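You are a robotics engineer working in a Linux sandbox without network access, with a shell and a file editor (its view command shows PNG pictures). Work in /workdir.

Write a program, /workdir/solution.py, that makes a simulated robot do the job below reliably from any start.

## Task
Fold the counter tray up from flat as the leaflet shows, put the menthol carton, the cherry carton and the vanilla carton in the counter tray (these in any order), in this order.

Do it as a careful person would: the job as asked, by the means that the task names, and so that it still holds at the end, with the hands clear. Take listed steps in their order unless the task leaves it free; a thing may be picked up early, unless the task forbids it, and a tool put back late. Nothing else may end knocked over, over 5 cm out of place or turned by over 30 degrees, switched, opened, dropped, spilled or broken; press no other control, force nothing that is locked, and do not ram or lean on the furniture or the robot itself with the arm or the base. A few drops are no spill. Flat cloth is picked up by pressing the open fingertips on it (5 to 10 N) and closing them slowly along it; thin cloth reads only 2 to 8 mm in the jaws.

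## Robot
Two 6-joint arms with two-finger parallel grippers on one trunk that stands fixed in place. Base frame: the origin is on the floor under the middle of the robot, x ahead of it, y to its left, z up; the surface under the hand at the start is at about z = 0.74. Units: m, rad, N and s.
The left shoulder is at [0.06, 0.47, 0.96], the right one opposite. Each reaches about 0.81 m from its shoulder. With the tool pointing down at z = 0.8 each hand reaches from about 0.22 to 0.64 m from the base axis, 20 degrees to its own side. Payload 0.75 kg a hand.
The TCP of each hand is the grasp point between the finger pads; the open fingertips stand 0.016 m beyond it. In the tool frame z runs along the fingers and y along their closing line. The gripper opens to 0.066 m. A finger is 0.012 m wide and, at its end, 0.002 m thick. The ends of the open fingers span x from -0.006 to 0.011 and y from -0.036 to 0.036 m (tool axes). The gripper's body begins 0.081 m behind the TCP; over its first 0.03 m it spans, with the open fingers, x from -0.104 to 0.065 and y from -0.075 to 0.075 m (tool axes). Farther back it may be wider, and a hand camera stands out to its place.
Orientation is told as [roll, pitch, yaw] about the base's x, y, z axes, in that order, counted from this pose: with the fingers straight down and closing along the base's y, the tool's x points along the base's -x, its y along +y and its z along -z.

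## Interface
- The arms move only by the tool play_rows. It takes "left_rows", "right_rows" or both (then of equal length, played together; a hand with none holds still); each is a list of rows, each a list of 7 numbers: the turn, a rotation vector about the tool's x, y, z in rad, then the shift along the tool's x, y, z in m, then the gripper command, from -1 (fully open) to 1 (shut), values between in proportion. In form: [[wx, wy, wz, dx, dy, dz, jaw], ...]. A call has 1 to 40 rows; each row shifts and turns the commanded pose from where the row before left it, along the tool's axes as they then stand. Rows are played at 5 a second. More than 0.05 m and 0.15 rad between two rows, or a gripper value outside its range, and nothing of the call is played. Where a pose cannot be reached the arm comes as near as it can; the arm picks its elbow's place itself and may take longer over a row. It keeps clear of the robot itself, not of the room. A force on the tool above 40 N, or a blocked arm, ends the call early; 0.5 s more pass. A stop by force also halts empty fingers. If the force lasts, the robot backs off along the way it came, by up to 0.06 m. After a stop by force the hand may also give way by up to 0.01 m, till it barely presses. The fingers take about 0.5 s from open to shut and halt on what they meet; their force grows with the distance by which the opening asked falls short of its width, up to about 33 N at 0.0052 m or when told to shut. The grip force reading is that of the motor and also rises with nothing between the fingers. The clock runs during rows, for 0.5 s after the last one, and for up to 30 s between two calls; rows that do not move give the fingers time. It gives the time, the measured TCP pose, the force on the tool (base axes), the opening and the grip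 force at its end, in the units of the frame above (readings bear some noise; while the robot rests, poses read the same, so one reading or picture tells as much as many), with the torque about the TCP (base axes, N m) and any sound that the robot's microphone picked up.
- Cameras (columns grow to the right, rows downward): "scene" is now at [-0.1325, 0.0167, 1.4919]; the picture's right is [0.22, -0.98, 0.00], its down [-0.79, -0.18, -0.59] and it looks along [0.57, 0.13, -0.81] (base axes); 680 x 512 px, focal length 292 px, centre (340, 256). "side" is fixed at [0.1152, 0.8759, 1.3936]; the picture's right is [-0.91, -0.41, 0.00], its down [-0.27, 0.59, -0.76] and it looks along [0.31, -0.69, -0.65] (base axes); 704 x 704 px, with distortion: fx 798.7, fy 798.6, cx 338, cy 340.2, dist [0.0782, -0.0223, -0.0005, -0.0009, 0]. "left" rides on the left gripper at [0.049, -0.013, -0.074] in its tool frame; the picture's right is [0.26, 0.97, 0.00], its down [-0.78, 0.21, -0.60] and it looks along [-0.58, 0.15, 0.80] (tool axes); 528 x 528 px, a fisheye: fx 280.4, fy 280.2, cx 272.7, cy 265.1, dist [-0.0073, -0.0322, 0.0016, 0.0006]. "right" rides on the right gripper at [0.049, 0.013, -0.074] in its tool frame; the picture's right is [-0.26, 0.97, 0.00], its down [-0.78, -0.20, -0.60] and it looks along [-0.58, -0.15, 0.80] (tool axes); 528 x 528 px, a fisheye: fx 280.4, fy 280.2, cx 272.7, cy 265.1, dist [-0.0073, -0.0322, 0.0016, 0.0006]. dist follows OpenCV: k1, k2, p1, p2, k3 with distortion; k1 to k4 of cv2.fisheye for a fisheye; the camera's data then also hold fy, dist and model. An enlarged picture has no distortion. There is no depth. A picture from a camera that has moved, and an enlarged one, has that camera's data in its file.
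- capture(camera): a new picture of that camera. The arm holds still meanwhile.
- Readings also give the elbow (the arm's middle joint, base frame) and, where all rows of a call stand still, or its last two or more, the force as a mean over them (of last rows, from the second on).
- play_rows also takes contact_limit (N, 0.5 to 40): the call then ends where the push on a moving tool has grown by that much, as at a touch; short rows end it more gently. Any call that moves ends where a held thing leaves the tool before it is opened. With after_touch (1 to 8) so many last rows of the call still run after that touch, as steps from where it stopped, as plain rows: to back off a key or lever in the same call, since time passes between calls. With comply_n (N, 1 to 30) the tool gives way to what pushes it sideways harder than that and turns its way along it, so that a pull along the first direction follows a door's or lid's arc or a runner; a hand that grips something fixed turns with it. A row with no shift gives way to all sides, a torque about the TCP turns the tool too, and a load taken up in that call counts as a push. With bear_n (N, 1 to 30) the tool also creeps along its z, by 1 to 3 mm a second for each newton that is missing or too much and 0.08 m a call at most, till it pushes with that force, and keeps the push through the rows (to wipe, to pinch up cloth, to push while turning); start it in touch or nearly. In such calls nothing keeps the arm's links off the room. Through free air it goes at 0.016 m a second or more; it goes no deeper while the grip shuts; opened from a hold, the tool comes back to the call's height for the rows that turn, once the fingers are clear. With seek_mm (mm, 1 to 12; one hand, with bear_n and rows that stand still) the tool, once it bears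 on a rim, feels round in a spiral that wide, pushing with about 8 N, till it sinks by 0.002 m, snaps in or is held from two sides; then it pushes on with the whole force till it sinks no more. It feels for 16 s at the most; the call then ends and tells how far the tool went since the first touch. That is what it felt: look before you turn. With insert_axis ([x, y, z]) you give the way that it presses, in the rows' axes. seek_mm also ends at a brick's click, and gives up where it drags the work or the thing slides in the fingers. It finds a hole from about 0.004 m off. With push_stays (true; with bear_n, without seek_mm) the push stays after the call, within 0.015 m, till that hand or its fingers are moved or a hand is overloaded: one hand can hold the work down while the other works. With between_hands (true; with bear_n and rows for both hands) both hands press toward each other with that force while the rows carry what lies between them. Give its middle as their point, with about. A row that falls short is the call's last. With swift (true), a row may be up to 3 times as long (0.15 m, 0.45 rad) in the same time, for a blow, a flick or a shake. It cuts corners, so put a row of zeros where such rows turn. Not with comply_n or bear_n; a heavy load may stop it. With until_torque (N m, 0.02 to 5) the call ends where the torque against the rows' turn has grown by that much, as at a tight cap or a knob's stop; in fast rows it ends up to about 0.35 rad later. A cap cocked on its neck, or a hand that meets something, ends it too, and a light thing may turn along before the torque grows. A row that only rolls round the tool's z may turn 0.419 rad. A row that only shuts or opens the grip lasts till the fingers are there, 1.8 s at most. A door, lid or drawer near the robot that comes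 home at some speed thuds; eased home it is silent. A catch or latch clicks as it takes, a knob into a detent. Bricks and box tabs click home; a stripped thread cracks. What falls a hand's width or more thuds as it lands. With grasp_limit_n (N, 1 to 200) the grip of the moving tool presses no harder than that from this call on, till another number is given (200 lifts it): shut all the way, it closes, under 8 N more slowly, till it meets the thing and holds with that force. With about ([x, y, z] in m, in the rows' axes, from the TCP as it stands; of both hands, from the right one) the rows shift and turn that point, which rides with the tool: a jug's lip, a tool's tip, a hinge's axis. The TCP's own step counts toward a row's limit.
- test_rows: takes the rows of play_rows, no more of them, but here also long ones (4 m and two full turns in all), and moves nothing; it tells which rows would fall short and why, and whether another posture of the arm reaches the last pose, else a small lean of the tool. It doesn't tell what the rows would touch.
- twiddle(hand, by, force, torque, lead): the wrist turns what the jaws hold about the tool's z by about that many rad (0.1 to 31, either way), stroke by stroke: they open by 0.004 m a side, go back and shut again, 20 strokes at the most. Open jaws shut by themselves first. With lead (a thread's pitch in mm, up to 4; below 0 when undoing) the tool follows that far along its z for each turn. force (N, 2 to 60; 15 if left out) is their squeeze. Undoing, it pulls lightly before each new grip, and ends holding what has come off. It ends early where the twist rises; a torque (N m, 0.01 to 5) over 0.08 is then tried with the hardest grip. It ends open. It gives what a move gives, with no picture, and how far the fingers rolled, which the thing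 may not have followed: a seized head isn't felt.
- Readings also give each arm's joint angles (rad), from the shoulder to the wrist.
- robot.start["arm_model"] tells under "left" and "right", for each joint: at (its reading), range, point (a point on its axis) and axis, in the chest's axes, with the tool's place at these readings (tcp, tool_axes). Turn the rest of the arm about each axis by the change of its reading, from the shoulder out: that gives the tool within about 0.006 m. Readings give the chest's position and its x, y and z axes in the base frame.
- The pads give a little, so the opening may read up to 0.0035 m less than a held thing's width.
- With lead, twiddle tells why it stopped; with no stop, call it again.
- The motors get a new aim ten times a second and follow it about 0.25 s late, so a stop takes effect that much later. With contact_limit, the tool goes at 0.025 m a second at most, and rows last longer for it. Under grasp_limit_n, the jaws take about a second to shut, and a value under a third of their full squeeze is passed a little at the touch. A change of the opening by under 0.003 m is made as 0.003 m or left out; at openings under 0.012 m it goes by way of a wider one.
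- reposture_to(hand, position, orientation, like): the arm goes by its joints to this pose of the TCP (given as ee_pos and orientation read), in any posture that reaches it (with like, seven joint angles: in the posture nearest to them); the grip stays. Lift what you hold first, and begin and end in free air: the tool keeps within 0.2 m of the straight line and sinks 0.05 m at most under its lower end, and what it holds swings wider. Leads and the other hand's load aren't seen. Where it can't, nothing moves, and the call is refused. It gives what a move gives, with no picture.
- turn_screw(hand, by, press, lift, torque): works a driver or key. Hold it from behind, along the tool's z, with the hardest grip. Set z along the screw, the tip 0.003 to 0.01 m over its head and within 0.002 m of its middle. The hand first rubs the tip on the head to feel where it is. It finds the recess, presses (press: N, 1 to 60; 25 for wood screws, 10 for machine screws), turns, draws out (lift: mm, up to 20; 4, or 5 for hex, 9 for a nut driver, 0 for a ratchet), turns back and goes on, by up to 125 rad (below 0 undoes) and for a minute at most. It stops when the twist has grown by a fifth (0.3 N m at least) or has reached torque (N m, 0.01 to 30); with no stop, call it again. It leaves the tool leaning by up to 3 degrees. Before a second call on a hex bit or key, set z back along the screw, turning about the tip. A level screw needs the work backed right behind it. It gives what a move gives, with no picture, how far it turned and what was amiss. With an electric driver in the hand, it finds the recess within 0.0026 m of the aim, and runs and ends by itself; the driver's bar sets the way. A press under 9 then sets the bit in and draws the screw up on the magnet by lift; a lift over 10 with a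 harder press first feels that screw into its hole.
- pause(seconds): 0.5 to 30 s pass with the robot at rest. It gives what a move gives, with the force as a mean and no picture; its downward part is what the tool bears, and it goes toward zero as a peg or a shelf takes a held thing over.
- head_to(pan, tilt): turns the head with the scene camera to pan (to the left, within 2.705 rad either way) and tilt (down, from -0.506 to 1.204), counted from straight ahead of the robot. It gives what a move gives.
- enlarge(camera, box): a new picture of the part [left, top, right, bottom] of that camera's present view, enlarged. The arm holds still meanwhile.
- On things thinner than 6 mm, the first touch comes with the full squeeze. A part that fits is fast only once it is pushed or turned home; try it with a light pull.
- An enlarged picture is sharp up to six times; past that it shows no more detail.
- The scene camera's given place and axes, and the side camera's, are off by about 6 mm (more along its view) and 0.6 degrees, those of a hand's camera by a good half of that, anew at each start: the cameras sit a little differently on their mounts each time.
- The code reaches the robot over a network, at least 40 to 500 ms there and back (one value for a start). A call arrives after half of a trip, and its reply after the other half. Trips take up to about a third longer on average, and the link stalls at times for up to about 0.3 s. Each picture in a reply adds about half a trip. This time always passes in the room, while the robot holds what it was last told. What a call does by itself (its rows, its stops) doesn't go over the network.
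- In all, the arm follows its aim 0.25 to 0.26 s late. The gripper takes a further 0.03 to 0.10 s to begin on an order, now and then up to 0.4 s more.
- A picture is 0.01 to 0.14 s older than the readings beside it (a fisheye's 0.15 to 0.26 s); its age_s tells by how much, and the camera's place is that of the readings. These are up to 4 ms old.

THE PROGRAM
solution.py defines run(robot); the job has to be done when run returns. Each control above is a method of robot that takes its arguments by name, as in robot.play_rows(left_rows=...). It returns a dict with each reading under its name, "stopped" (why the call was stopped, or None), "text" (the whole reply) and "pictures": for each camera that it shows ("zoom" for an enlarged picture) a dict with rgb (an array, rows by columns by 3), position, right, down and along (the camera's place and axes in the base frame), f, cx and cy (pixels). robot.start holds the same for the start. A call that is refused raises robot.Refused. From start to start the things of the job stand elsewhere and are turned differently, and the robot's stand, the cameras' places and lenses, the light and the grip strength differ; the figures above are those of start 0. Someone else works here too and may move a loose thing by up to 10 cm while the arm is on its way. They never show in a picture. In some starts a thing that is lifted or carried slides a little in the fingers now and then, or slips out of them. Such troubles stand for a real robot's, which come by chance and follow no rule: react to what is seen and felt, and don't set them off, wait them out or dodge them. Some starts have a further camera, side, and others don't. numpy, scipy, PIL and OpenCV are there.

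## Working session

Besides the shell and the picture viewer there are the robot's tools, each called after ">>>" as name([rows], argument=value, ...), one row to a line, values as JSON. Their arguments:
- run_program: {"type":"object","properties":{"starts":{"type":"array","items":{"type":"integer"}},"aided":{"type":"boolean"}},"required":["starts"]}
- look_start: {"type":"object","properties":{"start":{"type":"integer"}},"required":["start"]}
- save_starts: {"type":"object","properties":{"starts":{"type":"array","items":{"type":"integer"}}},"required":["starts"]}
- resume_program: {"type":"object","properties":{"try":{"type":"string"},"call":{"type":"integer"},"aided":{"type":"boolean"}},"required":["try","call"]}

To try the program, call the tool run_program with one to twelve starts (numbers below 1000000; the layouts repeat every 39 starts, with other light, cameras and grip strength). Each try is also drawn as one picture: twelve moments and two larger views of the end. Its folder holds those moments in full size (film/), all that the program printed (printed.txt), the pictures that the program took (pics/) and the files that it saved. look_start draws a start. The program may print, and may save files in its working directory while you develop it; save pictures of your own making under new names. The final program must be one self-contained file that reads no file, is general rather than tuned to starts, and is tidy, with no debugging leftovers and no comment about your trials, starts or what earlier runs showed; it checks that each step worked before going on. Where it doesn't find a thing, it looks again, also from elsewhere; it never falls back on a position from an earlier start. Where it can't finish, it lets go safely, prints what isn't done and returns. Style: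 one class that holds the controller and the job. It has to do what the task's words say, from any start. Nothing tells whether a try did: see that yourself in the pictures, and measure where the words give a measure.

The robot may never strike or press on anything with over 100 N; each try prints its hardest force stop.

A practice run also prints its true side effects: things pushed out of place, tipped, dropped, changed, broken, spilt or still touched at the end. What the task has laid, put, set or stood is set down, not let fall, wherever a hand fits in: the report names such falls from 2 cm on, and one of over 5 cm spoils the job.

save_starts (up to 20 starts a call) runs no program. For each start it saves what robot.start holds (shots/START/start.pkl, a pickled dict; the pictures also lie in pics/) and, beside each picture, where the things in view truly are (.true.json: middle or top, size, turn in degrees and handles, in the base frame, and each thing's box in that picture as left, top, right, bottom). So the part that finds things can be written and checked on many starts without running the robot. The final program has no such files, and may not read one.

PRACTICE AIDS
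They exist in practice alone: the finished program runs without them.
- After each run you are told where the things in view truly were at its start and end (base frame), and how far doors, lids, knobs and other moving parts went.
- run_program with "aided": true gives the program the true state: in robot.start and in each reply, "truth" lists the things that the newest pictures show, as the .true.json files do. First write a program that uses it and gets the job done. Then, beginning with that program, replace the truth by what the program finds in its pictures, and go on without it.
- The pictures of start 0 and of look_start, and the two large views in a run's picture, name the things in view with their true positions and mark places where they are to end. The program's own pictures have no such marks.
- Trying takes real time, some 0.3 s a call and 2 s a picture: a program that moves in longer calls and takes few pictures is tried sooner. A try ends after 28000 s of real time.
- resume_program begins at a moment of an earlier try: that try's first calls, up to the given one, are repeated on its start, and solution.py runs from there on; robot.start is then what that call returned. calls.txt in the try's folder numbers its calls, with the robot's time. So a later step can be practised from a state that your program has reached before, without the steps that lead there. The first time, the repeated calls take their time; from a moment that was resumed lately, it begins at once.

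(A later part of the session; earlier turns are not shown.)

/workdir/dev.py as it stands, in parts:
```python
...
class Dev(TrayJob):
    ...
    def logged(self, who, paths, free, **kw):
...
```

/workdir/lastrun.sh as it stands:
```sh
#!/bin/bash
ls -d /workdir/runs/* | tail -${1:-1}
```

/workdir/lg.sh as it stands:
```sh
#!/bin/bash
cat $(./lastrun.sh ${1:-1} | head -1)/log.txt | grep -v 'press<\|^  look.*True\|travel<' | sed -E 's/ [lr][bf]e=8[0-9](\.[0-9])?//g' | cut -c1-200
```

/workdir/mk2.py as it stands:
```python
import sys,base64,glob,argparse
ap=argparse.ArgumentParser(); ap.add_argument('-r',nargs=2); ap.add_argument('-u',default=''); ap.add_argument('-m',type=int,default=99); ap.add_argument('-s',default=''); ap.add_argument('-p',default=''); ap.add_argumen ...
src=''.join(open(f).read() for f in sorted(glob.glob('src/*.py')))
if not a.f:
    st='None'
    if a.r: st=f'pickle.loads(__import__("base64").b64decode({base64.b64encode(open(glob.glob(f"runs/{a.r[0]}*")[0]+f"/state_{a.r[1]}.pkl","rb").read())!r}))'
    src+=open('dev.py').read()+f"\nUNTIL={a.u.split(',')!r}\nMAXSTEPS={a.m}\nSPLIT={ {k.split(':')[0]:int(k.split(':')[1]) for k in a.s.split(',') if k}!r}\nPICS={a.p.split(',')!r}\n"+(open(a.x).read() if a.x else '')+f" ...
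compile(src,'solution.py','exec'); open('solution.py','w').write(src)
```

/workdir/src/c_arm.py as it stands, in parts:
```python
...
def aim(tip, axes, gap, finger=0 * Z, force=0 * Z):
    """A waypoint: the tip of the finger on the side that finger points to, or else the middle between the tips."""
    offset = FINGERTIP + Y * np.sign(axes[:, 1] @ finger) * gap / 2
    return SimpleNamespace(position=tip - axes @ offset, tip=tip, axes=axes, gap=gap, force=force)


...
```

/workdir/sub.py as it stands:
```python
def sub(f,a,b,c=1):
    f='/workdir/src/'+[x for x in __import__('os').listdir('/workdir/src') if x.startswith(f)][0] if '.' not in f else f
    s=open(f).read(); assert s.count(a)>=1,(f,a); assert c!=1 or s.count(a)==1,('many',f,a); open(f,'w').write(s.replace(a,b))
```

>>> resume_program(try="088_start65", call=488, aided=true)

```text
start 65: the program ran to its end; ended at 982 s after 37 calls; force stops 0; side effects: none; picture: runs/092_start65/film.png
truly, at the start (base frame, m): counter tray middle [0.307, 0.025, 0.741], turned 91.0 degrees; menthol carton middle [0.42, 0.388, 0.762], turned 135.0 degrees; counter tray inside top [0.303, 0.025, 0.743], turned 91.0 degrees; cherry carton middle [0.474, -0.293, 0.762], turned 78.0 degrees; vanilla carton middle [0.354, -0.288, 0.762], turned -134.0 degrees; counter tray right front ear middle [0.392, 0.165, 0.741], turned to 0.0 degrees (shut 90.0, open 0.0); counter tray right outer wall middle [0.306, 0.168, 0.741], turned to 0.0 degrees (shut 90.0, open 0.0); counter tray right wall top middle [0.305, 0.197, 0.741], turned to 0.0 degrees (shut 90.0, open 0.0); counter tray right inner wall middle [0.305, 0.227, 0.741], turned to 0.0 degrees (shut 90.0, open 0.0); counter tray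 front wall middle [0.395, 0.026, 0.741], turned to 0.0 degrees (shut 90.0, open 0.0); counter tray leaflet middle [0.621, 0.04, 0.873], turned -105.0 degrees; counter tray right back ear middle [0.219, 0.164, 0.741], turned to 0.0 degrees (shut 90.0, open 0.0); counter tray left outer wall middle [0.308, -0.117, 0.741], turned to 0.0 degrees (shut 90.0, open 0.0); counter tray left wall top middle [0.308, -0.147, 0.741], turned to 0.0 degrees (shut 90.0, open 0.0); counter tray left inner wall middle [0.309, -0.177, 0.741], turned to 0.0 degrees (shut 90.0, open 0.0); counter tray left front ear middle [0.395, -0.114, 0.741], turned to 0.0 degrees (shut 90.0, open 0.0)
truly, at the end (base frame, m): counter tray middle [0.383, 0.045, 0.741], turned 77.0 degrees; menthol carton middle [0.407, 0.415, 0.762], turned -1.0 degrees; counter tray inside top [0.379, 0.046, 0.743], turned 77.0 degrees; cherry carton middle [0.474, -0.293, 0.762], turned 78.0 degrees; vanilla carton middle [0.359, -0.306, 0.762], turned 179.0 degrees; counter tray right wall top middle [0.409, 0.155, 0.794], turned to 91.3 degrees (shut 90.0, open 0.0); counter tray right back ear middle [0.375, 0.162, 0.767], turned to 89.5 degrees (shut 90.0, open 0.0); counter tray right outer wall middle [0.409, 0.158, 0.768], turned to 89.5 degrees (shut 90.0, open 0.0); counter tray right inner wall middle [0.408, 0.151, 0.768], turned to 87.9 degrees (shut 90.0, open 0.0); counter tray right front ear middle [0.444, 0.146, 0.768], turned to 89.5 degrees (shut 90.0, open 0.0); counter tray left wall top middle [0.347, -0.113, 0.772], turned to 54.7 degrees (shut 90.0, open 0.0); counter tray left inner wall middle [0.35, -0.099, 0.797], turned to 38.2 degrees (shut 90.0, open 0.0); counter tray left outer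 wall middle [0.352, -0.09, 0.755], turned to 30.6 degrees (shut 90.0, open 0.0); counter tray left front ear middle [0.392, -0.078, 0.768], turned to 79.4 degrees (shut 90.0, open 0.0); counter tray back wall middle [0.323, 0.059, 0.768], turned to 89.2 degrees (shut 90.0, open 0.0)
truly, parts that move: counter tray right front ear turns from 90 (shut) to 0 (open) degrees: 0 at the start, -44.5 to 172 on the way, 89.5 at the end; counter tray right outer wall turns from 90 (shut) to 0 (open) degrees: 0 at the start, -0.8 to 90.4 on the way, 89.5 at the end; counter tray right wall top turns from 90 (shut) to 0 (open) degrees: 0 at the start, -1 to 99.2 on the way, 91.3 at the end; counter tray right inner wall turns from 90 (shut) to 0 (open) degrees: 0 at the start, -0.5 to 110 on the way, 87.9 at the end; counter tray front wall turns from 90 (shut) to 0 (open) degrees: 0 at the start, 0 to 151.4 on the way, 86.9 at the end; counter tray right back ear turns from 90 (shut) to 0 (open) degrees: 0 at the start, -51.6 to 163.3 on the way, 89.5 at the end; counter tray left outer wall turns from 90 (shut) to 0 (open) degrees: 0 at the start, -3.6 to 90.4 on the way, 30.6 at the end; counter tray left wall top turns from 90 (shut) to 0 (open) degrees: 0 at the start, 0 to 99.4 on the way, 54.7 at the end
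```

```bash
cd /workdir; ./lg.sh | sed -E 's/ [lr][bf]e=90(\.[0-9])?//g' | grep -v 'raise_end<\|grip_wall\|release_wall\|<raise_end\|MARK'
```

```text
 LOOK 493 True (391.2,50.7,77.3) bw=88.7 fw=87.4 lfe=79.7 row=88.5 rwt=88.3 riw=78.1 low=30.1 lwt=74.7 liw=18.3 | true (383,45,77,t0) bw=89 fw=87 lfe=79 liw=38 low=31 lwt=55 riw=88 row=9
  cartons m(426,393,136) c(485,-285,79) v(364,-280,45) unseen [] stand [ 49.  -12.8  59.4  27.2] bench [390.  60.  78.]
STEP 493 t=928 real=6 ('put_aside', 'menthol')
  497 go<move_carton l@[343,45,65] e[ 0.1  1.1 -1.6] F[1,-1,3] g66 
  498 go<move_carton l@[343,45,25] e[-0.4 -0.1 -1.8] F[1,-1,3] g66 
  499 move_carton<put_aside l@[343,45,25] e[-0.3  0.1 -2.6] F[4,0,5] g43 (383,45,77,t0) bw=89 fw=87 lfe=79 liw=38 low=31 lwt=55 riw=88 row=90 rwt=91
  500 move_carton<put_aside l@[364,63,43] e[ 0.6  0.2 -0.6] F[8,-2,-5] g43 
  501 go<move_carton l@[364,63,34] e[ 0.1  0.8 -0.1] F[0,-1,2] g43 
  502 go<move_carton l@[364,63,20] e[1.3 1.5 1.8] F[0,0,10] g43 (383,45,77,t0) bw=89 fw=87 lfe=79 liw=38 low=31 lwt=55 riw=88 row=90 rwt=91
  503 let_go<move_carton l@[364,63,20] e[ 0.4  1.5 -0.2] F[0,-1,3] g51 (383,45,77,t0) bw=89 fw=87 lfe=79 liw=38 low=31 lwt=55 riw=88 row=90 rwt=91
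  504 lift<let_go l@[364,63,92] e[ 0.   2.2 -0.5] F[0,0,-6] g51 (383,45,77,t0) bw=89 fw=87 lfe=79 liw=38 low=31 lwt=55 riw=88 row=90 rwt=91
 LOOK 509 True (391.2,50.7,77.3) bw=88.7 fw=87.4 lfe=79.7 row=88.5 rwt=88.6 riw=78.2 low=30.1 lwt=72.5 liw=20.8 | true (383,45,77,t0) bw=89 fw=87 lfe=79 liw=38 low=31 lwt=55 riw=88 row=9
  cartons m(413,419,179) c(485,-285,79) v(365,-280,45) unseen [] stand [ 49.  -12.8  59.4  27.2] bench [390.  60.  78.]
STEP 509 t=958 real=20 ('put_aside', 'vanilla')
  513 go<move_carton r@[-330,-48,65] e[-0.8  0.4 -2.1] F[3,2,3] g66 
  514 go<move_carton r@[-330,-48,25] e[-0.6 -0.1 -1.1] F[2,2,3] g66 
  515 move_carton<put_aside r@[-330,-48,25] e[-1.  -0.2 -2.1] F[0,0,5] g43 (383,45,77,t0) bw=89 fw=87 lfe=79 liw=38 low=31 lwt=55 riw=88 row=90 rwt=91
  516 move_carton<put_aside r@[-347,-56,87] e[-0.4  0.3  0.1] F[5,4,-4] g43 
  517 go<move_carton r@[-347,-56,35] e[ 0.1 -0.2 -0.9] F[3,1,3] g43 
  518 go<move_carton r@[-347,-56,21] e[ 0.6 -0.2  2.1] F[1,-1,10] g43 (383,45,77,t0) bw=89 fw=87 lfe=79 liw=38 low=31 lwt=55 riw=88 row=90 rwt=91
  519 let_go<move_carton r@[-347,-56,21] e[-0.3 -0.6 -0.6] F[0,1,3] g51 (383,45,77,t0) bw=89 fw=87 lfe=79 liw=38 low=31 lwt=55 riw=88 row=90 rwt=91
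  520 lift<let_go r@[-347,-56,93] e[-0.2 -2.1 -0. ] F[-2,-1,-5] g51 (383,45,77,t0) bw=89 fw=87 lfe=79 liw=38 low=31 lwt=55 riw=88 row=90 rwt=91
 LOOK 525 True (391.2,50.7,77.3) bw=88.7 fw=87.4 lfe=79.6 row=88.5 rwt=88.5 riw=78.2 low=30.0 lwt=71.0 liw=22.7 | true (383,45,77,t0) bw=89 fw=87 lfe=79 liw=38 low=31 lwt=55 riw=88 row=9
STEP 525 t=981 real=32 ('roll_end', -1)
```

```bash
cd /workdir; python3 mk2.py -r 092_start65 520 -m 2 -s roll_end:3
```

```text
(no output)
```

>>> resume_program(try="092_start65", call=520, aided=true)

```text
start 65: the program ran to its end; ended at 1055 s after 42 calls; force stops 0; side effects: none; picture: runs/093_start65/film.png
truly, at the start (base frame, m): counter tray middle [0.307, 0.025, 0.741], turned 91.0 degrees; menthol carton middle [0.42, 0.388, 0.762], turned 135.0 degrees; counter tray inside top [0.303, 0.025, 0.743], turned 91.0 degrees; cherry carton middle [0.474, -0.293, 0.762], turned 78.0 degrees; vanilla carton middle [0.354, -0.288, 0.762], turned -134.0 degrees; counter tray right front ear middle [0.392, 0.165, 0.741], turned to 0.0 degrees (shut 90.0, open 0.0); counter tray right outer wall middle [0.306, 0.168, 0.741], turned to 0.0 degrees (shut 90.0, open 0.0); counter tray right wall top middle [0.305, 0.197, 0.741], turned to 0.0 degrees (shut 90.0, open 0.0); counter tray right inner wall middle [0.305, 0.227, 0.741], turned to 0.0 degrees (shut 90.0, open 0.0); counter tray front wall middle [0.395, 0.026, 0.741], turned to 0.0 degrees (shut 90.0, open 0.0); counter tray leaflet middle [0.621, 0.04, 0.873], turned -105.0 degrees; counter tray right back ear middle [0.219, 0.164, 0.741], turned to 0.0 degrees (shut 90.0, open 0.0); counter tray left outer wall middle [0.308, -0.117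, 0.741], turned to 0.0 degrees (shut 90.0, open 0.0); counter tray left wall top middle [0.308, -0.147, 0.741], turned to 0.0 degrees (shut 90.0, open 0.0); counter tray left inner wall middle [0.309, -0.177, 0.741], turned to 0.0 degrees (shut 90.0, open 0.0); counter tray left front ear middle [0.395, -0.114, 0.741], turned to 0.0 degrees (shut 90.0, open 0.0)
truly, at the end (base frame, m): counter tray middle [0.384, 0.042, 0.741], turned 77.0 degrees; menthol carton middle [0.407, 0.415, 0.762], turned -1.0 degrees; counter tray inside top [0.38, 0.043, 0.743], turned 77.0 degrees; cherry carton middle [0.474, -0.293, 0.762], turned 78.0 degrees; vanilla carton middle [0.359, -0.306, 0.762], turned 179.0 degrees; counter tray right wall top middle [0.409, 0.152, 0.794], turned to 91.3 degrees (shut 90.0, open 0.0); counter tray right outer wall middle [0.41, 0.155, 0.768], turned to 89.5 degrees (shut 90.0, open 0.0); counter tray right inner wall middle [0.408, 0.148, 0.768], turned to 88.0 degrees (shut 90.0, open 0.0); counter tray left wall top middle [0.358, -0.068, 0.795], turned to 89.4 degrees (shut 90.0, open 0.0); counter tray left front ear middle [0.392, -0.075, 0.767], turned to 89.5 degrees (shut 90.0, open 0.0); counter tray left outer wall middle [0.357, -0.071, 0.768], turned to 89.5 degrees (shut 90.0, open 0.0); counter tray back wall middle [0.323, 0.056, 0.768], turned to 89.3 degrees (shut 90.0, open 0.0); counter tray left inner wall middle [0.359, -0.064, 0.769], turned to 89.8 degrees (shut 90.0, open 0.0)
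truly, parts that move: counter tray right front ear turns from 90 (shut) to 0 (open) degrees: 0 at the start, 0 to 89.5 on the way, 89.5 at the end; counter tray right outer wall turns from 90 (shut) to 0 (open) degrees: 0 at the start, 0 to 89.5 on the way, 89.5 at the end; counter tray right wall top turns from 90 (shut) to 0 (open) degrees: 0 at the start, 0 to 91.3 on the way, 91.3 at the end; counter tray right inner wall turns from 90 (shut) to 0 (open) degrees: 0 at the start, 0 to 88 on the way, 88 at the end; counter tray front wall turns from 90 (shut) to 0 (open) degrees: 0 at the start, 0 to 89.2 on the way, 89.2 at the end; counter tray right back ear turns from 90 (shut) to 0 (open) degrees: 0 at the start, 0 to 0 on the way, 0 at the end; counter tray left outer wall turns from 90 (shut) to 0 (open) degrees: 0 at the start, 0 to 89.9 on the way, 89.5 at the end; counter tray left wall top turns from 90 (shut) to 0 (open) degrees: 0 at the start, 0 to 93.2 on the way, 89.4 at the end
```

```bash
cd /workdir; ./lg.sh | sed -E 's/ [lr][bf]e=90(\.[0-9])?//g; s/ riw=88 row=[0-9]+ rwt=91//' | grep -v 'raise_end<\|grip_wall\|release_wall\|<raise_end\|MARK'
```

```text
 LOOK 525 True (391.2,50.7,77.3) bw=88.7 fw=87.4 lfe=79.6 row=88.5 rwt=88.6 riw=78.2 low=30.1 lwt=71.0 liw=22.6 | true (383,45,77,t0) bw=89 fw=87 lfe=79 liw=38 low=31 lwt=55 riw=88 row=9
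STEP 525 t=981 real=5 ('roll_end', -1)
  535 go<roll_end r@[-158,0,16] e[ 0.6 -0.7  0.8] F[-4,-5,5] g42 
  536 roll_end<attempt r@[-154,0,24] e[ 0.  -0.6  0.2] F[-2,-3,-4] g42 (385,43,77,t0) bw=89 fw=87 liw=44 low=44 lwt=65
  537 roll_end<attempt r@[-145,0,34] e[-0.2 -0.6  0.9] F[-2,-3,-4] g42 (385,43,77,t0) bw=89 fw=87 liw=40 low=48 lwt=58
  538 roll_end<attempt r@[-134,0,41] e[-0.6 -0.3 -0.1] F[-2,-2,-4] g42 (385,43,77,t0) bw=89 fw=88 liw=40 low=62 lwt=58
  539 roll_end<attempt r@[-121,0,44] e[ 0.8  0.  -1.2] F[-6,-9,2] g42 (385,44,77,t0) bw=89 fw=88 liw=40 low=83 lwt=58
  540 roll_end<attempt r@[-117,0,44] e[ 1.1 -1.2 -1.3] F[-6,-8,2] g42 (385,44,77,t0) bw=89 fw=88 liw=39 low=88 lwt=59
  541 pinch_home<roll_end r@[-124,0,19] e[1.  1.1 1.8] F[-7,-11,2] g34 (385,44,77,t0) bw=89 fw=88 liw=64 low=89 lwt=93
  542 pinch_home<roll_end r@[-117,0,19] e[0.8 0.7 0.4] F[8,10,-8] g9 (385,44,77,t0) bw=89 fw=88 liw=109 low=90 lwt=71
  543 pinch_home<roll_end r@[-107,-1,16] e[1.8 1.1 2.8] F[4,5,-3] g24 l@[46,0,7] e[ 0.3  0.6 -0.7] F[3,-2,22] g0 (385,44,77,t0) bw=89 fw=88 liw=103 low=90 lwt=76 riw=88 row
  544 go<pinch_home r@[-100,-1,16] e[ 0.4 -1.1 -0.3] F[-7,-10,2] g24 (385,44,77,t0) bw=89 fw=88 liw=103 low=90 lwt=76
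  545 lift<roll_end l@[46,0,89] e[ 0.2  1.2 -1.7] F[0,0,-4] g0 r@[-100,-1,98] e[0.9 0.3 0.7] F[-2,-2,-5] g24 (384,44,77,t0) bw=89 fw=88 liw=103 low=90 lwt=76 riw=88 row=90 
 LOOK 550 True (392.5,51.0,77.2) bw=88.7 fw=88.2 rbe=79.9 lbe=79.5 row=89.7 rwt=88.5 riw=78.2 low=89.7 lwt=90.1 liw=90.0 | true (384,44,77,t0) bw=89 fw=88 liw=103 low=90 lwt=76 rf
STEP 550 t=1031 real=32 ('seat_end', -1)
   >> heard: click, click
  557 lift<seat_end r@[-110,0,111] e[ 0.5  0.5 -0.7] F[-2,-1,-4] g20 (384,42,77,t0) bw=89 fw=89 liw=90 low=90 lwt=89
 LOOK 562 True (391.7,49.1,77.2) bw=88.8 fw=89.7 rbe=79.4 row=89.5 rwt=88.2 riw=78.1 low=89.9 lwt=90.6 liw=90.1 | true (384,42,77,t0) bw=89 fw=89 liw=90 low=90 lwt=89 riw=8
STEP 562 t=1055 real=43 ('put_in', 'menthol')
```

```bash
cd /workdir; cat > x1.py <<'E'
_pl = Dev.play
def _play(self, paths, free=False, **kw):
    if len(paths) == 2 and _sys._getframe(1).f_code.co_name == 'pinch_home':
        for k in range(max(map(len, paths.values()))): self.logged('rel', {s: p[k:k + 1] for s, p in paths.items()}, free, **kw)
        return
    return _pl(self, paths, free, **kw)
Dev.play = _play
E
python3 mk2.py -r 092_start65 520 -m 1 -x x1.py
```

```text
(no output)
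```

>>> resume_program(try="092_start65", call=520, aided=true)

```text
start 65: the program ran to its end; ended at 1032 s after 37 calls; force stops 0; side effects: none; picture: runs/094_start65/film.png
truly, at the start (base frame, m): counter tray middle [0.307, 0.025, 0.741], turned 91.0 degrees; menthol carton middle [0.42, 0.388, 0.762], turned 135.0 degrees; counter tray inside top [0.303, 0.025, 0.743], turned 91.0 degrees; cherry carton middle [0.474, -0.293, 0.762], turned 78.0 degrees; vanilla carton middle [0.354, -0.288, 0.762], turned -134.0 degrees; counter tray right front ear middle [0.392, 0.165, 0.741], turned to 0.0 degrees (shut 90.0, open 0.0); counter tray right outer wall middle [0.306, 0.168, 0.741], turned to 0.0 degrees (shut 90.0, open 0.0); counter tray right wall top middle [0.305, 0.197, 0.741], turned to 0.0 degrees (shut 90.0, open 0.0); counter tray right inner wall middle [0.305, 0.227, 0.741], turned to 0.0 degrees (shut 90.0, open 0.0); counter tray front wall middle [0.395, 0.026, 0.741], turned to 0.0 degrees (shut 90.0, open 0.0); counter tray leaflet middle [0.621, 0.04, 0.873], turned -105.0 degrees; counter tray right back ear middle [0.219, 0.164, 0.741], turned to 0.0 degrees (shut 90.0, open 0.0); counter tray left outer wall middle [0.308, -0.117, 0.741], turned to 0.0 degrees (shut 90.0, open 0.0); counter tray left wall top middle [0.308, -0.147, 0.741], turned to 0.0 degrees (shut 90.0, open 0.0); counter tray left inner wall middle [0.309, -0.177, 0.741], turned to 0.0 degrees (shut 90.0, open 0.0); counter tray left front ear middle [0.395, -0.114, 0.741], turned to 0.0 degrees (shut 90.0, open 0.0)
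truly, at the end (base frame, m): counter tray middle [0.384, 0.042, 0.741], turned 77.0 degrees; menthol carton middle [0.407, 0.415, 0.762], turned -1.0 degrees; counter tray inside top [0.38, 0.043, 0.743], turned 77.0 degrees; cherry carton middle [0.474, -0.293, 0.762], turned 78.0 degrees; vanilla carton middle [0.359, -0.306, 0.762], turned 179.0 degrees; counter tray right wall top middle [0.41, 0.152, 0.794], turned to 91.2 degrees (shut 90.0, open 0.0); counter tray right outer wall middle [0.411, 0.155, 0.768], turned to 89.5 degrees (shut 90.0, open 0.0); counter tray right inner wall middle [0.409, 0.148, 0.768], turned to 88.0 degrees (shut 90.0, open 0.0); counter tray left wall top middle [0.358, -0.067, 0.795], turned to 78.9 degrees (shut 90.0, open 0.0); counter tray left front ear middle [0.392, -0.075, 0.768], turned to 89.5 degrees (shut 90.0, open 0.0); counter tray left outer wall middle [0.357, -0.071, 0.768], turned to 89.6 degrees (shut 90.0, open 0.0); counter tray back wall middle [0.324, 0.057, 0.768], turned to 89.2 degrees (shut 90.0, open 0.0)
truly, parts that move: counter tray right front ear turns from 90 (shut) to 0 (open) degrees: 0 at the start, 0 to 0 on the way, 0 at the end; counter tray right outer wall turns from 90 (shut) to 0 (open) degrees: 0 at the start, 0 to 89.5 on the way, 89.5 at the end; counter tray right wall top turns from 90 (shut) to 0 (open) degrees: 0 at the start, 0 to 91.3 on the way, 91.2 at the end; counter tray right inner wall turns from 90 (shut) to 0 (open) degrees: 0 at the start, 0 to 88 on the way, 88 at the end; counter tray front wall turns from 90 (shut) to 0 (open) degrees: 0 at the start, 0 to 87.8 on the way, 87.6 at the end; counter tray right back ear turns from 90 (shut) to 0 (open) degrees: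 0 at the start, 0 to 0 on the way, 0 at the end; counter tray left outer wall turns from 90 (shut) to 0 (open) degrees: 0 at the start, 0 to 89.9 on the way, 89.6 at the end; counter tray left wall top turns from 90 (shut) to 0 (open) degrees: 0 at the start, 0 to 92.9 on the way, 78.9 at the end
```

```bash
cd /workdir; ./lg.sh | grep ' rel \|>>' | sed -E 's/ [lr][bf]e=90(\.[0-9])?//g; s/ riw=88.*//; s/ [bf]w=[0-9]+//g; s/l@.*g0//'
```

```text
  539 rel r@[-108,1,18] e[-0.1 -1.5  0.2] F[-7,-7,4] g9  (385,43,77,t0) liw=109 low=90 lwt=71
  540 rel r@[-108,1,18] e[-0.2 -1.5  0.3] F[1,7,4] g9  (385,43,77,t0) liw=109 low=90 lwt=71
  541 rel r@[-108,1,18] e[ 1.7 -2.8 -0.8] F[7,18,-7] g12  (384,42,77,t0) liw=109 low=90 lwt=71
  542 rel r@[-108,1,18] e[ 1.9 -1.1 -0.9] F[11,22,-6] g13  (384,42,77,t0) liw=109 low=90 lwt=71
  543 rel r@[-108,1,18] e[ 1.8 -2.2 -0.6] F[9,19,-4] g19  (384,42,77,t0) liw=107 low=90 lwt=73
  544 rel r@[-108,1,17] e[ 2.1 -0.9  0.2] F[10,21,-6] g19  (384,42,77,t0) liw=107 low=90 lwt=74
  545 rel r@[-108,1,16] e[ 2.  -2.1  0.4] F[9,16,-1] g26  (384,42,77,t0) liw=104 low=90 lwt=76
  546 rel r@[-108,1,15] e[ 2.1 -1.8  0.8] F[-1,-1,4] g25  (384,42,77,t0) liw=102 low=90 lwt=78
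  547 rel r@[-108,1,14] e[ 2.  -1.6  0.5] F[-2,-2,4] g25  (384,42,77,t0) liw=102 low=90 lwt=79
  548 rel r@[-108,1,14] e[ 1.6 -1.3  0.6] F[2,2,-5] g25  (384,42,77,t0) liw=102 low=90 lwt=79
  549 rel r@[-108,1,14] e[ 1.1 -0.9  0.8] F[-1,-2,-4] g25  (384,42,77,t0) liw=102 low=90 lwt=79
  550 rel r@[-108,1,14] e[0.  1.  1.3] F[0,-1,-4] g24  (384,42,77,t0) liw=100 low=90 lwt=79
```

```bash
cd /workdir; python3 - <<'E'
from sub import sub
sub('f_', """        pushes = (5, 10, 12, 12, 12, 12, 10, 8, 6, 4, 2, 0)
        drops = np.interp(range(len(pushes)), [3, 8], [0, 1])
""", """        pushes = (5, 10, 12, 12, 12, 12, 12, 12, 12, 11, 10, 8, 6, 4, 2, 0)
        drops = np.interp(range(len(pushes)), [3, 9], [0, 1])
""")
sub('f_', "aim(home.tip - 0.004 * drop * Z,", "aim(home.tip - 0.006 * drop * Z,")
E
python3 mk2.py
```

```text
(no output)
```

>>> run_program(starts=[4,30,38,65,7,20,6,8,9,10,12,15], aided=true)

```text
start 4: the program ran to its end; ended at 1246 s after 569 calls; force stops 0; side effects: none; picture: runs/095_start4/film.png
truly, at the start (base frame, m): counter tray middle [0.373, -0.052, 0.741], turned -116.0 degrees; menthol carton middle [0.539, 0.32, 0.762], turned -3.0 degrees; counter tray inside top [0.376, -0.054, 0.743], turned -116.0 degrees; cherry carton middle [0.313, -0.359, 0.762], turned -147.0 degrees; vanilla carton middle [0.432, -0.253, 0.762], turned 65.0 degrees; counter tray right back ear middle [0.389, -0.216, 0.741], turned to 0.0 degrees (shut 90.0, open 0.0); counter tray right outer wall middle [0.31, -0.18, 0.741], turned to 0.0 degrees (shut 90.0, open 0.0); counter tray right wall top middle [0.296, -0.207, 0.741], turned to 0.0 degrees (shut 90.0, open 0.0); counter tray right inner wall middle [0.283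, -0.233, 0.741], turned to 0.0 degrees (shut 90.0, open 0.0); counter tray left front ear middle [0.357, 0.111, 0.741], turned to 0.0 degrees (shut 90.0, open 0.0); counter tray left outer wall middle [0.436, 0.076, 0.741], turned to 0.0 degrees (shut 90.0, open 0.0); counter tray left wall top middle [0.449, 0.102, 0.741], turned to 0.0 degrees (shut 90.0, open 0.0); counter tray front wall middle [0.294, -0.013, 0.741], turned to 0.0 degrees (shut 90.0, open 0.0); counter tray back wall middle [0.452, -0.091, 0.741], turned to 0.0 degrees (shut 90.0, open 0.0); counter tray right front ear middle [0.233, -0.139, 0.741], turned to 0.0 degrees (shut 90.0, open 0.0); counter tray left inner wall middle [0.462, 0.129, 0.741], turned to 0.0 degrees (shut 90.0, open 0.0)
truly, at the end (base frame, m): counter tray middle [0.403, -0.001, 0.741], turned -91.0 degrees; menthol carton middle [0.404, 0.065, 0.765], turned -1.0 degrees; counter tray inside top [0.407, -0.001, 0.743], turned -91.0 degrees; cherry carton middle [0.405, -0.065, 0.765], turned 178.0 degrees; vanilla carton middle [0.401, -0.003, 0.765], turned -1.0 degrees; counter tray right wall top middle [0.401, -0.113, 0.795], turned to 89.7 degrees (shut 90.0, open 0.0); counter tray left wall top middle [0.406, 0.112, 0.794], turned to 90.7 degrees (shut 90.0, open 0.0); counter tray right outer wall middle [0.401, -0.117, 0.768], turned to 89.5 degrees (shut 90.0, open 0.0); counter tray left outer wall middle [0.406, 0.115, 0.768], turned to 89.5 degrees (shut 90.0, open 0.0); counter tray left front ear middle [0.371, 0.113, 0.767], turned to 89.5 degrees (shut 90.0, open 0.0); counter tray right front ear middle [0.366, -0.112, 0.767], turned to 89.5 degrees (shut 90.0, open 0.0); counter tray right inner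 wall middle [0.401, -0.109, 0.769], turned to 89.5 degrees (shut 90.0, open 0.0); counter tray left inner wall middle [0.406, 0.108, 0.768], turned to 88.5 degrees (shut 90.0, open 0.0); counter tray right back ear middle [0.435, -0.114, 0.767], turned to 89.5 degrees (shut 90.0, open 0.0); counter tray left back ear middle [0.44, 0.111, 0.767], turned to 89.5 degrees (shut 90.0, open 0.0)
truly, parts that move: counter tray right back ear turns from 90 (shut) to 0 (open) degrees: 0 at the start, -43.7 to 167.8 on the way, 89.5 at the end; counter tray right outer wall turns from 90 (shut) to 0 (open) degrees: 0 at the start, -0.8 to 90.4 on the way, 89.5 at the end; counter tray right wall top turns from 90 (shut) to 0 (open) degrees: 0 at the start, 0 to 99.4 on the way, 89.7 at the end; counter tray right inner wall turns from 90 (shut) to 0 (open) degrees: 0 at the start, 0 to 110.6 on the way, 89.5 at the end; counter tray left front ear turns from 90 (shut) to 0 (open) degrees: 0 at the start, -54.5 to 161.2 on the way, 89.5 at the end; counter tray left outer wall turns from 90 (shut) to 0 (open) degrees: 0 at the start, -0.6 to 90.4 on the way, 89.5 at the end; counter tray left wall top turns from 90 (shut) to 0 (open) degrees: 0 at the start, -0.9 to 99.3 on the way, 90.7 at the end; counter tray front wall turns from 90 (shut) to 0 (open) degrees: 0 at the start, 0 to 153.8 on the way, 89.4 at the end

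start 30: the program ran to its end; ended at 1162 s after 638 calls; force stops 1, the hardest at 40 N; side effects: none; picture: runs/095_start30/film.png
truly, at the start (base frame, m): counter tray middle [0.501, -0.033, 0.741], turned -76.0 degrees; menthol carton middle [0.57, 0.308, 0.762], turned 69.0 degrees; counter tray inside top [0.504, -0.032, 0.743], turned -76.0 degrees; cherry carton middle [0.614, -0.325, 0.762], turned -20.0 degrees; vanilla carton middle [0.296, -0.152, 0.762], turned -124.0 degrees; counter tray left inner wall middle [0.452, 0.162, 0.741], turned to 0.0 degrees (shut 90.0, open 0.0); counter tray left wall top middle [0.459, 0.134, 0.741], turned to 0.0 degrees (shut 90.0, open 0.0); counter tray left front ear middle [0.383, 0.081, 0.741], turned to 0.0 degrees (shut 90.0, open 0.0); counter tray left outer wall middle [0.466, 0.105, 0.741], turned to 0.0 degrees (shut 90.0, open 0.0); counter tray left back ear middle [0.551, 0.123, 0.741], turned to 0.0 degrees (shut 90.0, open 0.0); counter tray front wall middle [0.415, -0.055, 0.741], turned to 0.0 degrees (shut 90.0, open 0.0); counter tray right front ear middle [0.45, -0.19, 0.741], turned to 0.0 degrees (shut 90.0, open 0.0); counter tray back wall middle [0.586, -0.012, 0.741], turned to 0.0 degrees (shut 90.0, open 0.0); counter tray right outer wall middle [0.535, -0.172, 0.741], turned to 0.0 degrees (shut 90.0, open 0.0); counter tray right wall top middle [0.542, -0.201, 0.741], turned to 0.0 degrees (shut 90.0, open 0.0); counter tray right inner wall middle [0.549, -0.229, 0.741], turned to 0.0 degrees (shut 90.0, open 0.0)
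truly, at the end (base frame, m): counter tray middle [0.399, -0.025, 0.741], turned -91.0 degrees; menthol carton middle [0.399, 0.043, 0.765], turned -1.0 degrees; counter tray inside top [0.403, -0.025, 0.743], turned -91.0 degrees; cherry carton middle [0.404, -0.092, 0.765], turned 0.0 degrees; vanilla carton middle [0.401, -0.026, 0.765], turned 179.0 degrees; counter tray right wall top middle [0.397, -0.138, 0.795], turned to 90.1 degrees (shut 90.0, open 0.0); counter tray right outer wall middle [0.397, -0.141, 0.768], turned to 89.5 degrees (shut 90.0, open 0.0); counter tray right front ear middle [0.362, -0.137, 0.767], turned to 89.5 degrees (shut 90.0, open 0.0); counter tray right inner wall middle [0.397, -0.134, 0.768], turned to 89.1 degrees (shut 90.0, open 0.0); counter tray right back ear middle [0.432, -0.138, 0.767], turned to 89.5 degrees (shut 90.0, open 0.0); counter tray left wall top middle [0.4, 0.088, 0.794], turned to 90.8 degrees (shut 90.0, open 0.0); counter tray left outer wall middle [0.4, 0.091, 0.768], turned to 89.5 degrees (shut 90.0, open 0.0); counter tray left front ear middle [0.365, 0.088, 0.767], turned to 89.5 degrees (shut 90.0, open 0.0); counter tray left inner wall middle [0.4, 0.084, 0.768], turned to 88.4 degrees (shut 90.0, open 0.0); counter tray left back ear middle [0.435, 0.087, 0.767], turned to 89.5 degrees (shut 90.0, open 0.0)
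truly, parts that move: counter tray left inner wall turns from 90 (shut) to 0 (open) degrees: 0 at the start, -0.4 to 110.3 on the way, 88.4 at the end; counter tray left wall top turns from 90 (shut) to 0 (open) degrees: 0 at the start, -0.8 to 99.1 on the way, 90.8 at the end; counter tray left front ear turns from 90 (shut) to 0 (open) degrees: 0 at the start, -56.7 to 160.3 on the way, 89.5 at the end; counter tray left outer wall turns from 90 (shut) to 0 (open) degrees: 0 at the start, -0.5 to 90.4 on the way, 89.5 at the end; counter tray left back ear turns from 90 (shut) to 0 (open) degrees: 0 at the start, -43.5 to 170.4 on the way, 89.5 at the end; counter tray front wall turns from 90 (shut) to 0 (open) degrees: 0 at the start, 0 to 154.5 on the way, 89.3 at the end; counter tray right front ear turns from 90 (shut) to 0 (open) degrees: 0 at the start, -56.7 to 163.4 on the way, 89.5 at the end; counter tray back wall turns from 90 (shut) to 0 (open) degrees: 0 at the start, 0 to 150.9 on the way, 89.3 at the end

start 38: the program ran to its end; ended at 1545 s after 706 calls; force stops 0; side effects: none; picture: runs/095_start38/film.png
truly, at the start (base frame, m): counter tray middle [0.398, 0.028, 0.741], turned 63.0 degrees; menthol carton middle [0.47, 0.325, 0.762], turned 18.0 degrees; counter tray inside top [0.394, 0.03, 0.743], turned 63.0 degrees; cherry carton middle [0.606, -0.186, 0.762], turned -62.0 degrees; vanilla carton middle [0.343, -0.235, 0.762], turned -24.0 degrees; counter tray left wall top middle [0.321, -0.126, 0.741], turned to 0.0 degrees (shut 90.0, open 0.0); counter tray left outer wall middle [0.334, -0.099, 0.741], turned to 0.0 degrees (shut 90.0, open 0.0); counter tray left inner wall middle [0.308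, -0.152, 0.741], turned to 0.0 degrees (shut 90.0, open 0.0); counter tray left front ear middle [0.413, -0.136, 0.741], turned to 0.0 degrees (shut 90.0, open 0.0); counter tray left back ear middle [0.258, -0.058, 0.741], turned to 0.0 degrees (shut 90.0, open 0.0); counter tray back wall middle [0.319, 0.068, 0.741], turned to 0.0 degrees (shut 90.0, open 0.0); counter tray right back ear middle [0.383, 0.192, 0.741], turned to 0.0 degrees (shut 90.0, open 0.0); counter tray front wall middle [0.477, -0.011, 0.741], turned to 0.0 degrees (shut 90.0, open 0.0); counter tray right outer wall middle [0.462, 0.156, 0.741], turned to 0.0 degrees (shut 90.0, open 0.0); counter tray right wall top middle [0.475, 0.182, 0.741], turned to 0.0 degrees (shut 90.0, open 0.0); counter tray right inner wall middle [0.488, 0.209, 0.741], turned to 0.0 degrees (shut 90.0, open 0.0)
truly, at the end (base frame, m): counter tray middle [0.388, 0.007, 0.741], turned 91.0 degrees; menthol carton middle [0.44, 0.364, 0.762], turned -179.0 degrees; counter tray inside top [0.384, 0.007, 0.743], turned 91.0 degrees; cherry carton middle [0.606, -0.186, 0.762], turned -62.0 degrees; vanilla carton middle [0.363, -0.358, 0.762], turned -179.0 degrees; counter tray left wall top middle [0.39, -0.141, 0.787], turned to 39.3 degrees (shut 90.0, open 0.0); counter tray left inner wall middle [0.39, -0.116, 0.796], turned to 76.2 degrees (shut 90.0, open 0.0); counter tray right wall top middle [0.386, 0.12, 0.794], turned to 90.5 degrees (shut 90.0, open 0.0); counter tray left outer wall middle [0.39, -0.125, 0.762], turned to 51.7 degrees (shut 90.0, open 0.0); counter tray right outer wall middle [0.386, 0.123, 0.768], turned to 89.5 degrees (shut 90.0, open 0.0); counter tray right back ear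 middle [0.352, 0.119, 0.767], turned to 89.5 degrees (shut 90.0, open 0.0); counter tray right inner wall middle [0.386, 0.116, 0.768], turned to 88.7 degrees (shut 90.0, open 0.0); counter tray left back ear middle [0.355, -0.107, 0.767], turned to 86.4 degrees (shut 90.0, open 0.0); counter tray right front ear middle [0.421, 0.12, 0.767], turned to 89.5 degrees (shut 90.0, open 0.0); counter tray left front ear middle [0.425, -0.106, 0.767], turned to 87.3 degrees (shut 90.0, open 0.0)
truly, parts that move: counter tray left wall top turns from 90 (shut) to 0 (open) degrees: 0 at the start, 0 to 99.5 on the way, 39.3 at the end; counter tray left outer wall turns from 90 (shut) to 0 (open) degrees: 0 at the start, -1.8 to 90.6 on the way, 51.7 at the end; counter tray left inner wall turns from 90 (shut) to 0 (open) degrees: 0 at the start, -0.1 to 134.1 on the way, 76.2 at the end; counter tray left front ear turns from 90 (shut) to 0 (open) degrees: 0 at the start, -39.9 to 166.9 on the way, 87.3 at the end; counter tray left back ear turns from 90 (shut) to 0 (open) degrees: 0 at the start, -59.1 to 160.4 on the way, 86.4 at the end; counter tray back wall turns from 90 (shut) to 0 (open) degrees: 0 at the start, 0 to 155.2 on the way, 89.3 at the end; counter tray right back ear turns from 90 (shut) to 0 (open) degrees: 0 at the start, -59.1 to 161.5 on the way, 89.5 at the end; counter tray front wall turns from 90 (shut) to 0 (open) degrees: 0 at the start, 0 to 150.3 on the way, 88.7 at the end

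start 65: the program ran to its end; ended at 1349 s after 747 calls; force stops 0; side effects: none; picture: runs/095_start65/film.png
truly, at the start (base frame, m): counter tray middle [0.307, 0.025, 0.741], turned 91.0 degrees; menthol carton middle [0.42, 0.388, 0.762], turned 135.0 degrees; counter tray inside top [0.303, 0.025, 0.743], turned 91.0 degrees; cherry carton middle [0.474, -0.293, 0.762], turned 78.0 degrees; vanilla carton middle [0.354, -0.288, 0.762], turned -134.0 degrees; counter tray right front ear middle [0.392, 0.165, 0.741], turned to 0.0 degrees (shut 90.0, open 0.0); counter tray right outer wall middle [0.306, 0.168, 0.741], turned to 0.0 degrees (shut 90.0, open 0.0); counter tray right wall top middle [0.305, 0.197, 0.741], turned to 0.0 degrees (shut 90.0, open 0.0); counter tray right inner wall middle [0.305, 0.227, 0.741], turned to 0.0 degrees (shut 90.0, open 0.0); counter tray front wall middle [0.395, 0.026, 0.741], turned to 0.0 degrees (shut 90.0, open 0.0); counter tray leaflet middle [0.621, 0.04, 0.873], turned -105.0 degrees; counter tray right back ear middle [0.219, 0.164, 0.741], turned to 0.0 degrees (shut 90.0, open 0.0); counter tray left outer wall middle [0.308, -0.117, 0.741], turned to 0.0 degrees (shut 90.0, open 0.0); counter tray left wall top middle [0.308, -0.147, 0.741], turned to 0.0 degrees (shut 90.0, open 0.0); counter tray left inner wall middle [0.309, -0.177, 0.741], turned to 0.0 degrees (shut 90.0, open 0.0); counter tray left front ear middle [0.395, -0.114, 0.741], turned to 0.0 degrees (shut 90.0, open 0.0)
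truly, at the end (base frame, m): counter tray middle [0.385, 0.047, 0.741], turned 79.0 degrees; menthol carton middle [0.395, 0.112, 0.765], turned -11.0 degrees; counter tray inside top [0.381, 0.048, 0.743], turned 79.0 degrees; cherry carton middle [0.373, -0.015, 0.765], turned -11.0 degrees; vanilla carton middle [0.399, -0.365, 0.762], turned -1.0 degrees; counter tray right wall top middle [0.407, 0.157, 0.795], turned to 88.4 degrees (shut 90.0, open 0.0); counter tray right back ear middle [0.373, 0.164, 0.767], turned to 89.5 degrees (shut 90.0, open 0.0); counter tray right outer wall middle [0.408, 0.161, 0.768], turned to 89.5 degrees (shut 90.0, open 0.0); counter tray right inner wall middle [0.406, 0.154, 0.769], turned to 90.8 degrees (shut 90.0, open 0.0); counter tray right front ear middle [0.441, 0.15, 0.767], turned to 89.5 degrees (shut 90.0, open 0.0); counter tray left wall top middle [0.363, -0.064, 0.795], turned to 89.9 degrees (shut 90.0, open 0.0); counter tray back wall middle [0.324, 0.059, 0.768], turned to 89.4 degrees (shut 90.0, open 0.0); counter tray left front ear middle [0.396, -0.07, 0.767], turned to 89.5 degrees (shut 90.0, open 0.0); counter tray left outer wall middle [0.362, -0.067, 0.768], turned to 89.5 degrees (shut 90.0, open 0.0)
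truly, parts that move: counter tray right front ear turns from 90 (shut) to 0 (open) degrees: 0 at the start, -45.5 to 172 on the way, 89.5 at the end; counter tray right outer wall turns from 90 (shut) to 0 (open) degrees: 0 at the start, -4.8 to 90.4 on the way, 89.5 at the end; counter tray right wall top turns from 90 (shut) to 0 (open) degrees: 0 at the start, -0.5 to 99.2 on the way, 88.4 at the end; counter tray right inner wall turns from 90 (shut) to 0 (open) degrees: 0 at the start, -0.2 to 111.8 on the way, 90.8 at the end; counter tray front wall turns from 90 (shut) to 0 (open) degrees: 0 at the start, 0 to 151.8 on the way, 89.4 at the end; counter tray right back ear turns from 90 (shut) to 0 (open) degrees: 0 at the start, -48.3 to 161.5 on the way, 89.5 at the end; counter tray left outer wall turns from 90 (shut) to 0 (open) degrees: 0 at the start, -2.9 to 90.4 on the way, 89.5 at the end; counter tray left wall top turns from 90 (shut) to 0 (open) degrees: 0 at the start, -0.2 to 99.5 on the way, 89.9 at the end

start 7: the program ran to its end; ended at 452 s after 261 calls; force stops 1, the hardest at 40 N; side effects: none; picture: runs/095_start7/film.png
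truly, at the start (base frame, m): counter tray middle [0.414, -0.098, 0.741], turned -100.0 degrees; menthol carton middle [0.443, 0.253, 0.762], turned -43.0 degrees; counter tray inside top [0.418, -0.099, 0.743], turned -100.0 degrees; cherry carton middle [0.635, -0.367, 0.762], turned -59.0 degrees; vanilla carton middle [0.438, -0.375, 0.762], turned 141.0 degrees; counter tray left front ear middle [0.353, 0.055, 0.741], turned to 0.0 degrees (shut 90.0, open 0.0); counter tray right inner wall middle [0.378, -0.297, 0.741], turned to 0.0 degrees (shut 90.0, open 0.0); counter tray right wall top middle [0.383, -0.268, 0.741], turned to 0.0 degrees (shut 90.0, open 0.0); counter tray left outer wall middle [0.439, 0.042, 0.741], turned to 0.0 degrees (shut 90.0, open 0.0); counter tray left wall top middle [0.444, 0.072, 0.741], turned to 0.0 degrees (shut 90.0, open 0.0); counter tray left inner wall middle [0.449, 0.1, 0.741], turned to 0.0 degrees (shut 90.0, open 0.0); counter tray right back ear middle [0.474, -0.251, 0.741], turned to 0.0 degrees (shut 90.0, open 0.0); counter tray right outer wall middle [0.388, -0.238, 0.741], turned to 0.0 degrees (shut 90.0, open 0.0); counter tray front wall middle [0.327, -0.083, 0.741], turned to 0.0 degrees (shut 90.0, open 0.0); counter tray right front ear middle [0.304, -0.22, 0.741], turned to 0.0 degrees (shut 90.0, open 0.0); counter tray left back ear middle [0.524, 0.024, 0.741], turned to 0.0 degrees (shut 90.0, open 0.0)
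truly, at the end (base frame, m): counter tray middle [0.391, 0.013, 0.741], turned -101.0 degrees; menthol carton middle [0.402, 0.372, 0.762], turned 1.0 degrees; counter tray inside top [0.395, 0.012, 0.743], turned -101.0 degrees; cherry carton middle [0.635, -0.367, 0.762], turned -59.0 degrees; vanilla carton middle [0.415, -0.409, 0.762], turned -1.0 degrees; counter tray right inner wall middle [0.355, -0.186, 0.742], turned to -0.0 degrees (shut 90.0, open 0.0); counter tray left inner wall middle [0.428, 0.211, 0.742], turned to -0.0 degrees (shut 90.0, open 0.0); counter tray left front ear middle [0.346, 0.163, 0.764], turned to -0.2 degrees (shut 90.0, open 0.0); counter tray right wall top middle [0.36, -0.157, 0.742], turned to 0.4 degrees (shut 90.0, open 0.0); counter tray left wall top middle [0.423, 0.182, 0.742], turned to 0.6 degrees (shut 90.0, open 0.0); counter tray right back ear middle [0.444, -0.139, 0.759], turned to 0.1 degrees (shut 90.0, open 0.0); counter tray right outer wall middle [0.365, -0.128, 0.742], turned to 0.0 degrees (shut 90.0, open 0.0); counter tray left outer wall middle [0.417, 0.153, 0.742], turned to 0.0 degrees (shut 90.0, open 0.0); counter tray right front ear middle [0.295, -0.112, 0.764], turned to -0.2 degrees (shut 90.0, open 0.0); counter tray left back ear middle [0.495, 0.135, 0.76], turned to 0.4 degrees (shut 90.0, open 0.0)
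truly, parts that move: counter tray left front ear turns from 90 (shut) to 0 (open) degrees: 0 at the start, -0.2 to 0.1 on the way, -0.2 at the end; counter tray right inner wall turns from 90 (shut) to 0 (open) degrees: 0 at the start, 0 to 0 on the way, -0 at the end; counter tray right wall top turns from 90 (shut) to 0 (open) degrees: 0 at the start, 0 to 0.6 on the way, 0.4 at the end; counter tray left outer wall turns from 90 (shut) to 0 (open) degrees: 0 at the start, -0.1 to 2.1 on the way, 0 at the end; counter tray left wall top turns from 90 (shut) to 0 (open) degrees: 0 at the start, 0 to 0.9 on the way, 0.6 at the end; counter tray left inner wall turns from 90 (shut) to 0 (open) degrees: 0 at the start, 0 to 0 on the way, -0 at the end; counter tray right back ear turns from 90 (shut) to 0 (open) degrees: 0 at the start, 0 to 0.1 on the way, 0.1 at the end; counter tray right outer wall turns from 90 (shut) to 0 (open) degrees: 0 at the start, -0.1 to 1.8 on the way, 0 at the end

start 20: the program ran to its end; ended at 1273 s after 655 calls; force stops 0; side effects: none; picture: runs/095_start20/film.png
truly, at the start (base frame, m): counter tray middle [0.301, 0.021, 0.741], turned 60.0 degrees; menthol carton middle [0.364, 0.279, 0.762], turned -142.0 degrees; counter tray inside top [0.297, 0.023, 0.743], turned 60.0 degrees; cherry carton middle [0.393, -0.432, 0.762], turned -140.0 degrees; vanilla carton middle [0.499, -0.185, 0.762], turned 112.0 degrees; counter tray right outer wall middle [0.371, 0.145, 0.741], turned to 0.0 degrees (shut 90.0, open 0.0); counter tray right wall top middle [0.386, 0.171, 0.741], turned to 0.0 degrees (shut 90.0, open 0.0); counter tray right front ear middle [0.445, 0.099, 0.741], turned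 to 0.0 degrees (shut 90.0, open 0.0); counter tray right back ear middle [0.295, 0.185, 0.741], turned to 0.0 degrees (shut 90.0, open 0.0); counter tray front wall middle [0.377, -0.023, 0.741], turned to 0.0 degrees (shut 90.0, open 0.0); counter tray back wall middle [0.224, 0.065, 0.741], turned to 0.0 degrees (shut 90.0, open 0.0); counter tray right inner wall middle [0.401, 0.196, 0.741], turned to 0.0 degrees (shut 90.0, open 0.0); counter tray left outer wall middle [0.23, -0.102, 0.741], turned to 0.0 degrees (shut 90.0, open 0.0); counter tray left front ear middle [0.307, -0.143, 0.741], turned to 0.0 degrees (shut 90.0, open 0.0); counter tray left back ear middle [0.156, -0.057, 0.741], turned to 0.0 degrees (shut 90.0, open 0.0); counter tray left wall top middle [0.215, -0.128, 0.741], turned to 0.0 degrees (shut 90.0, open 0.0)
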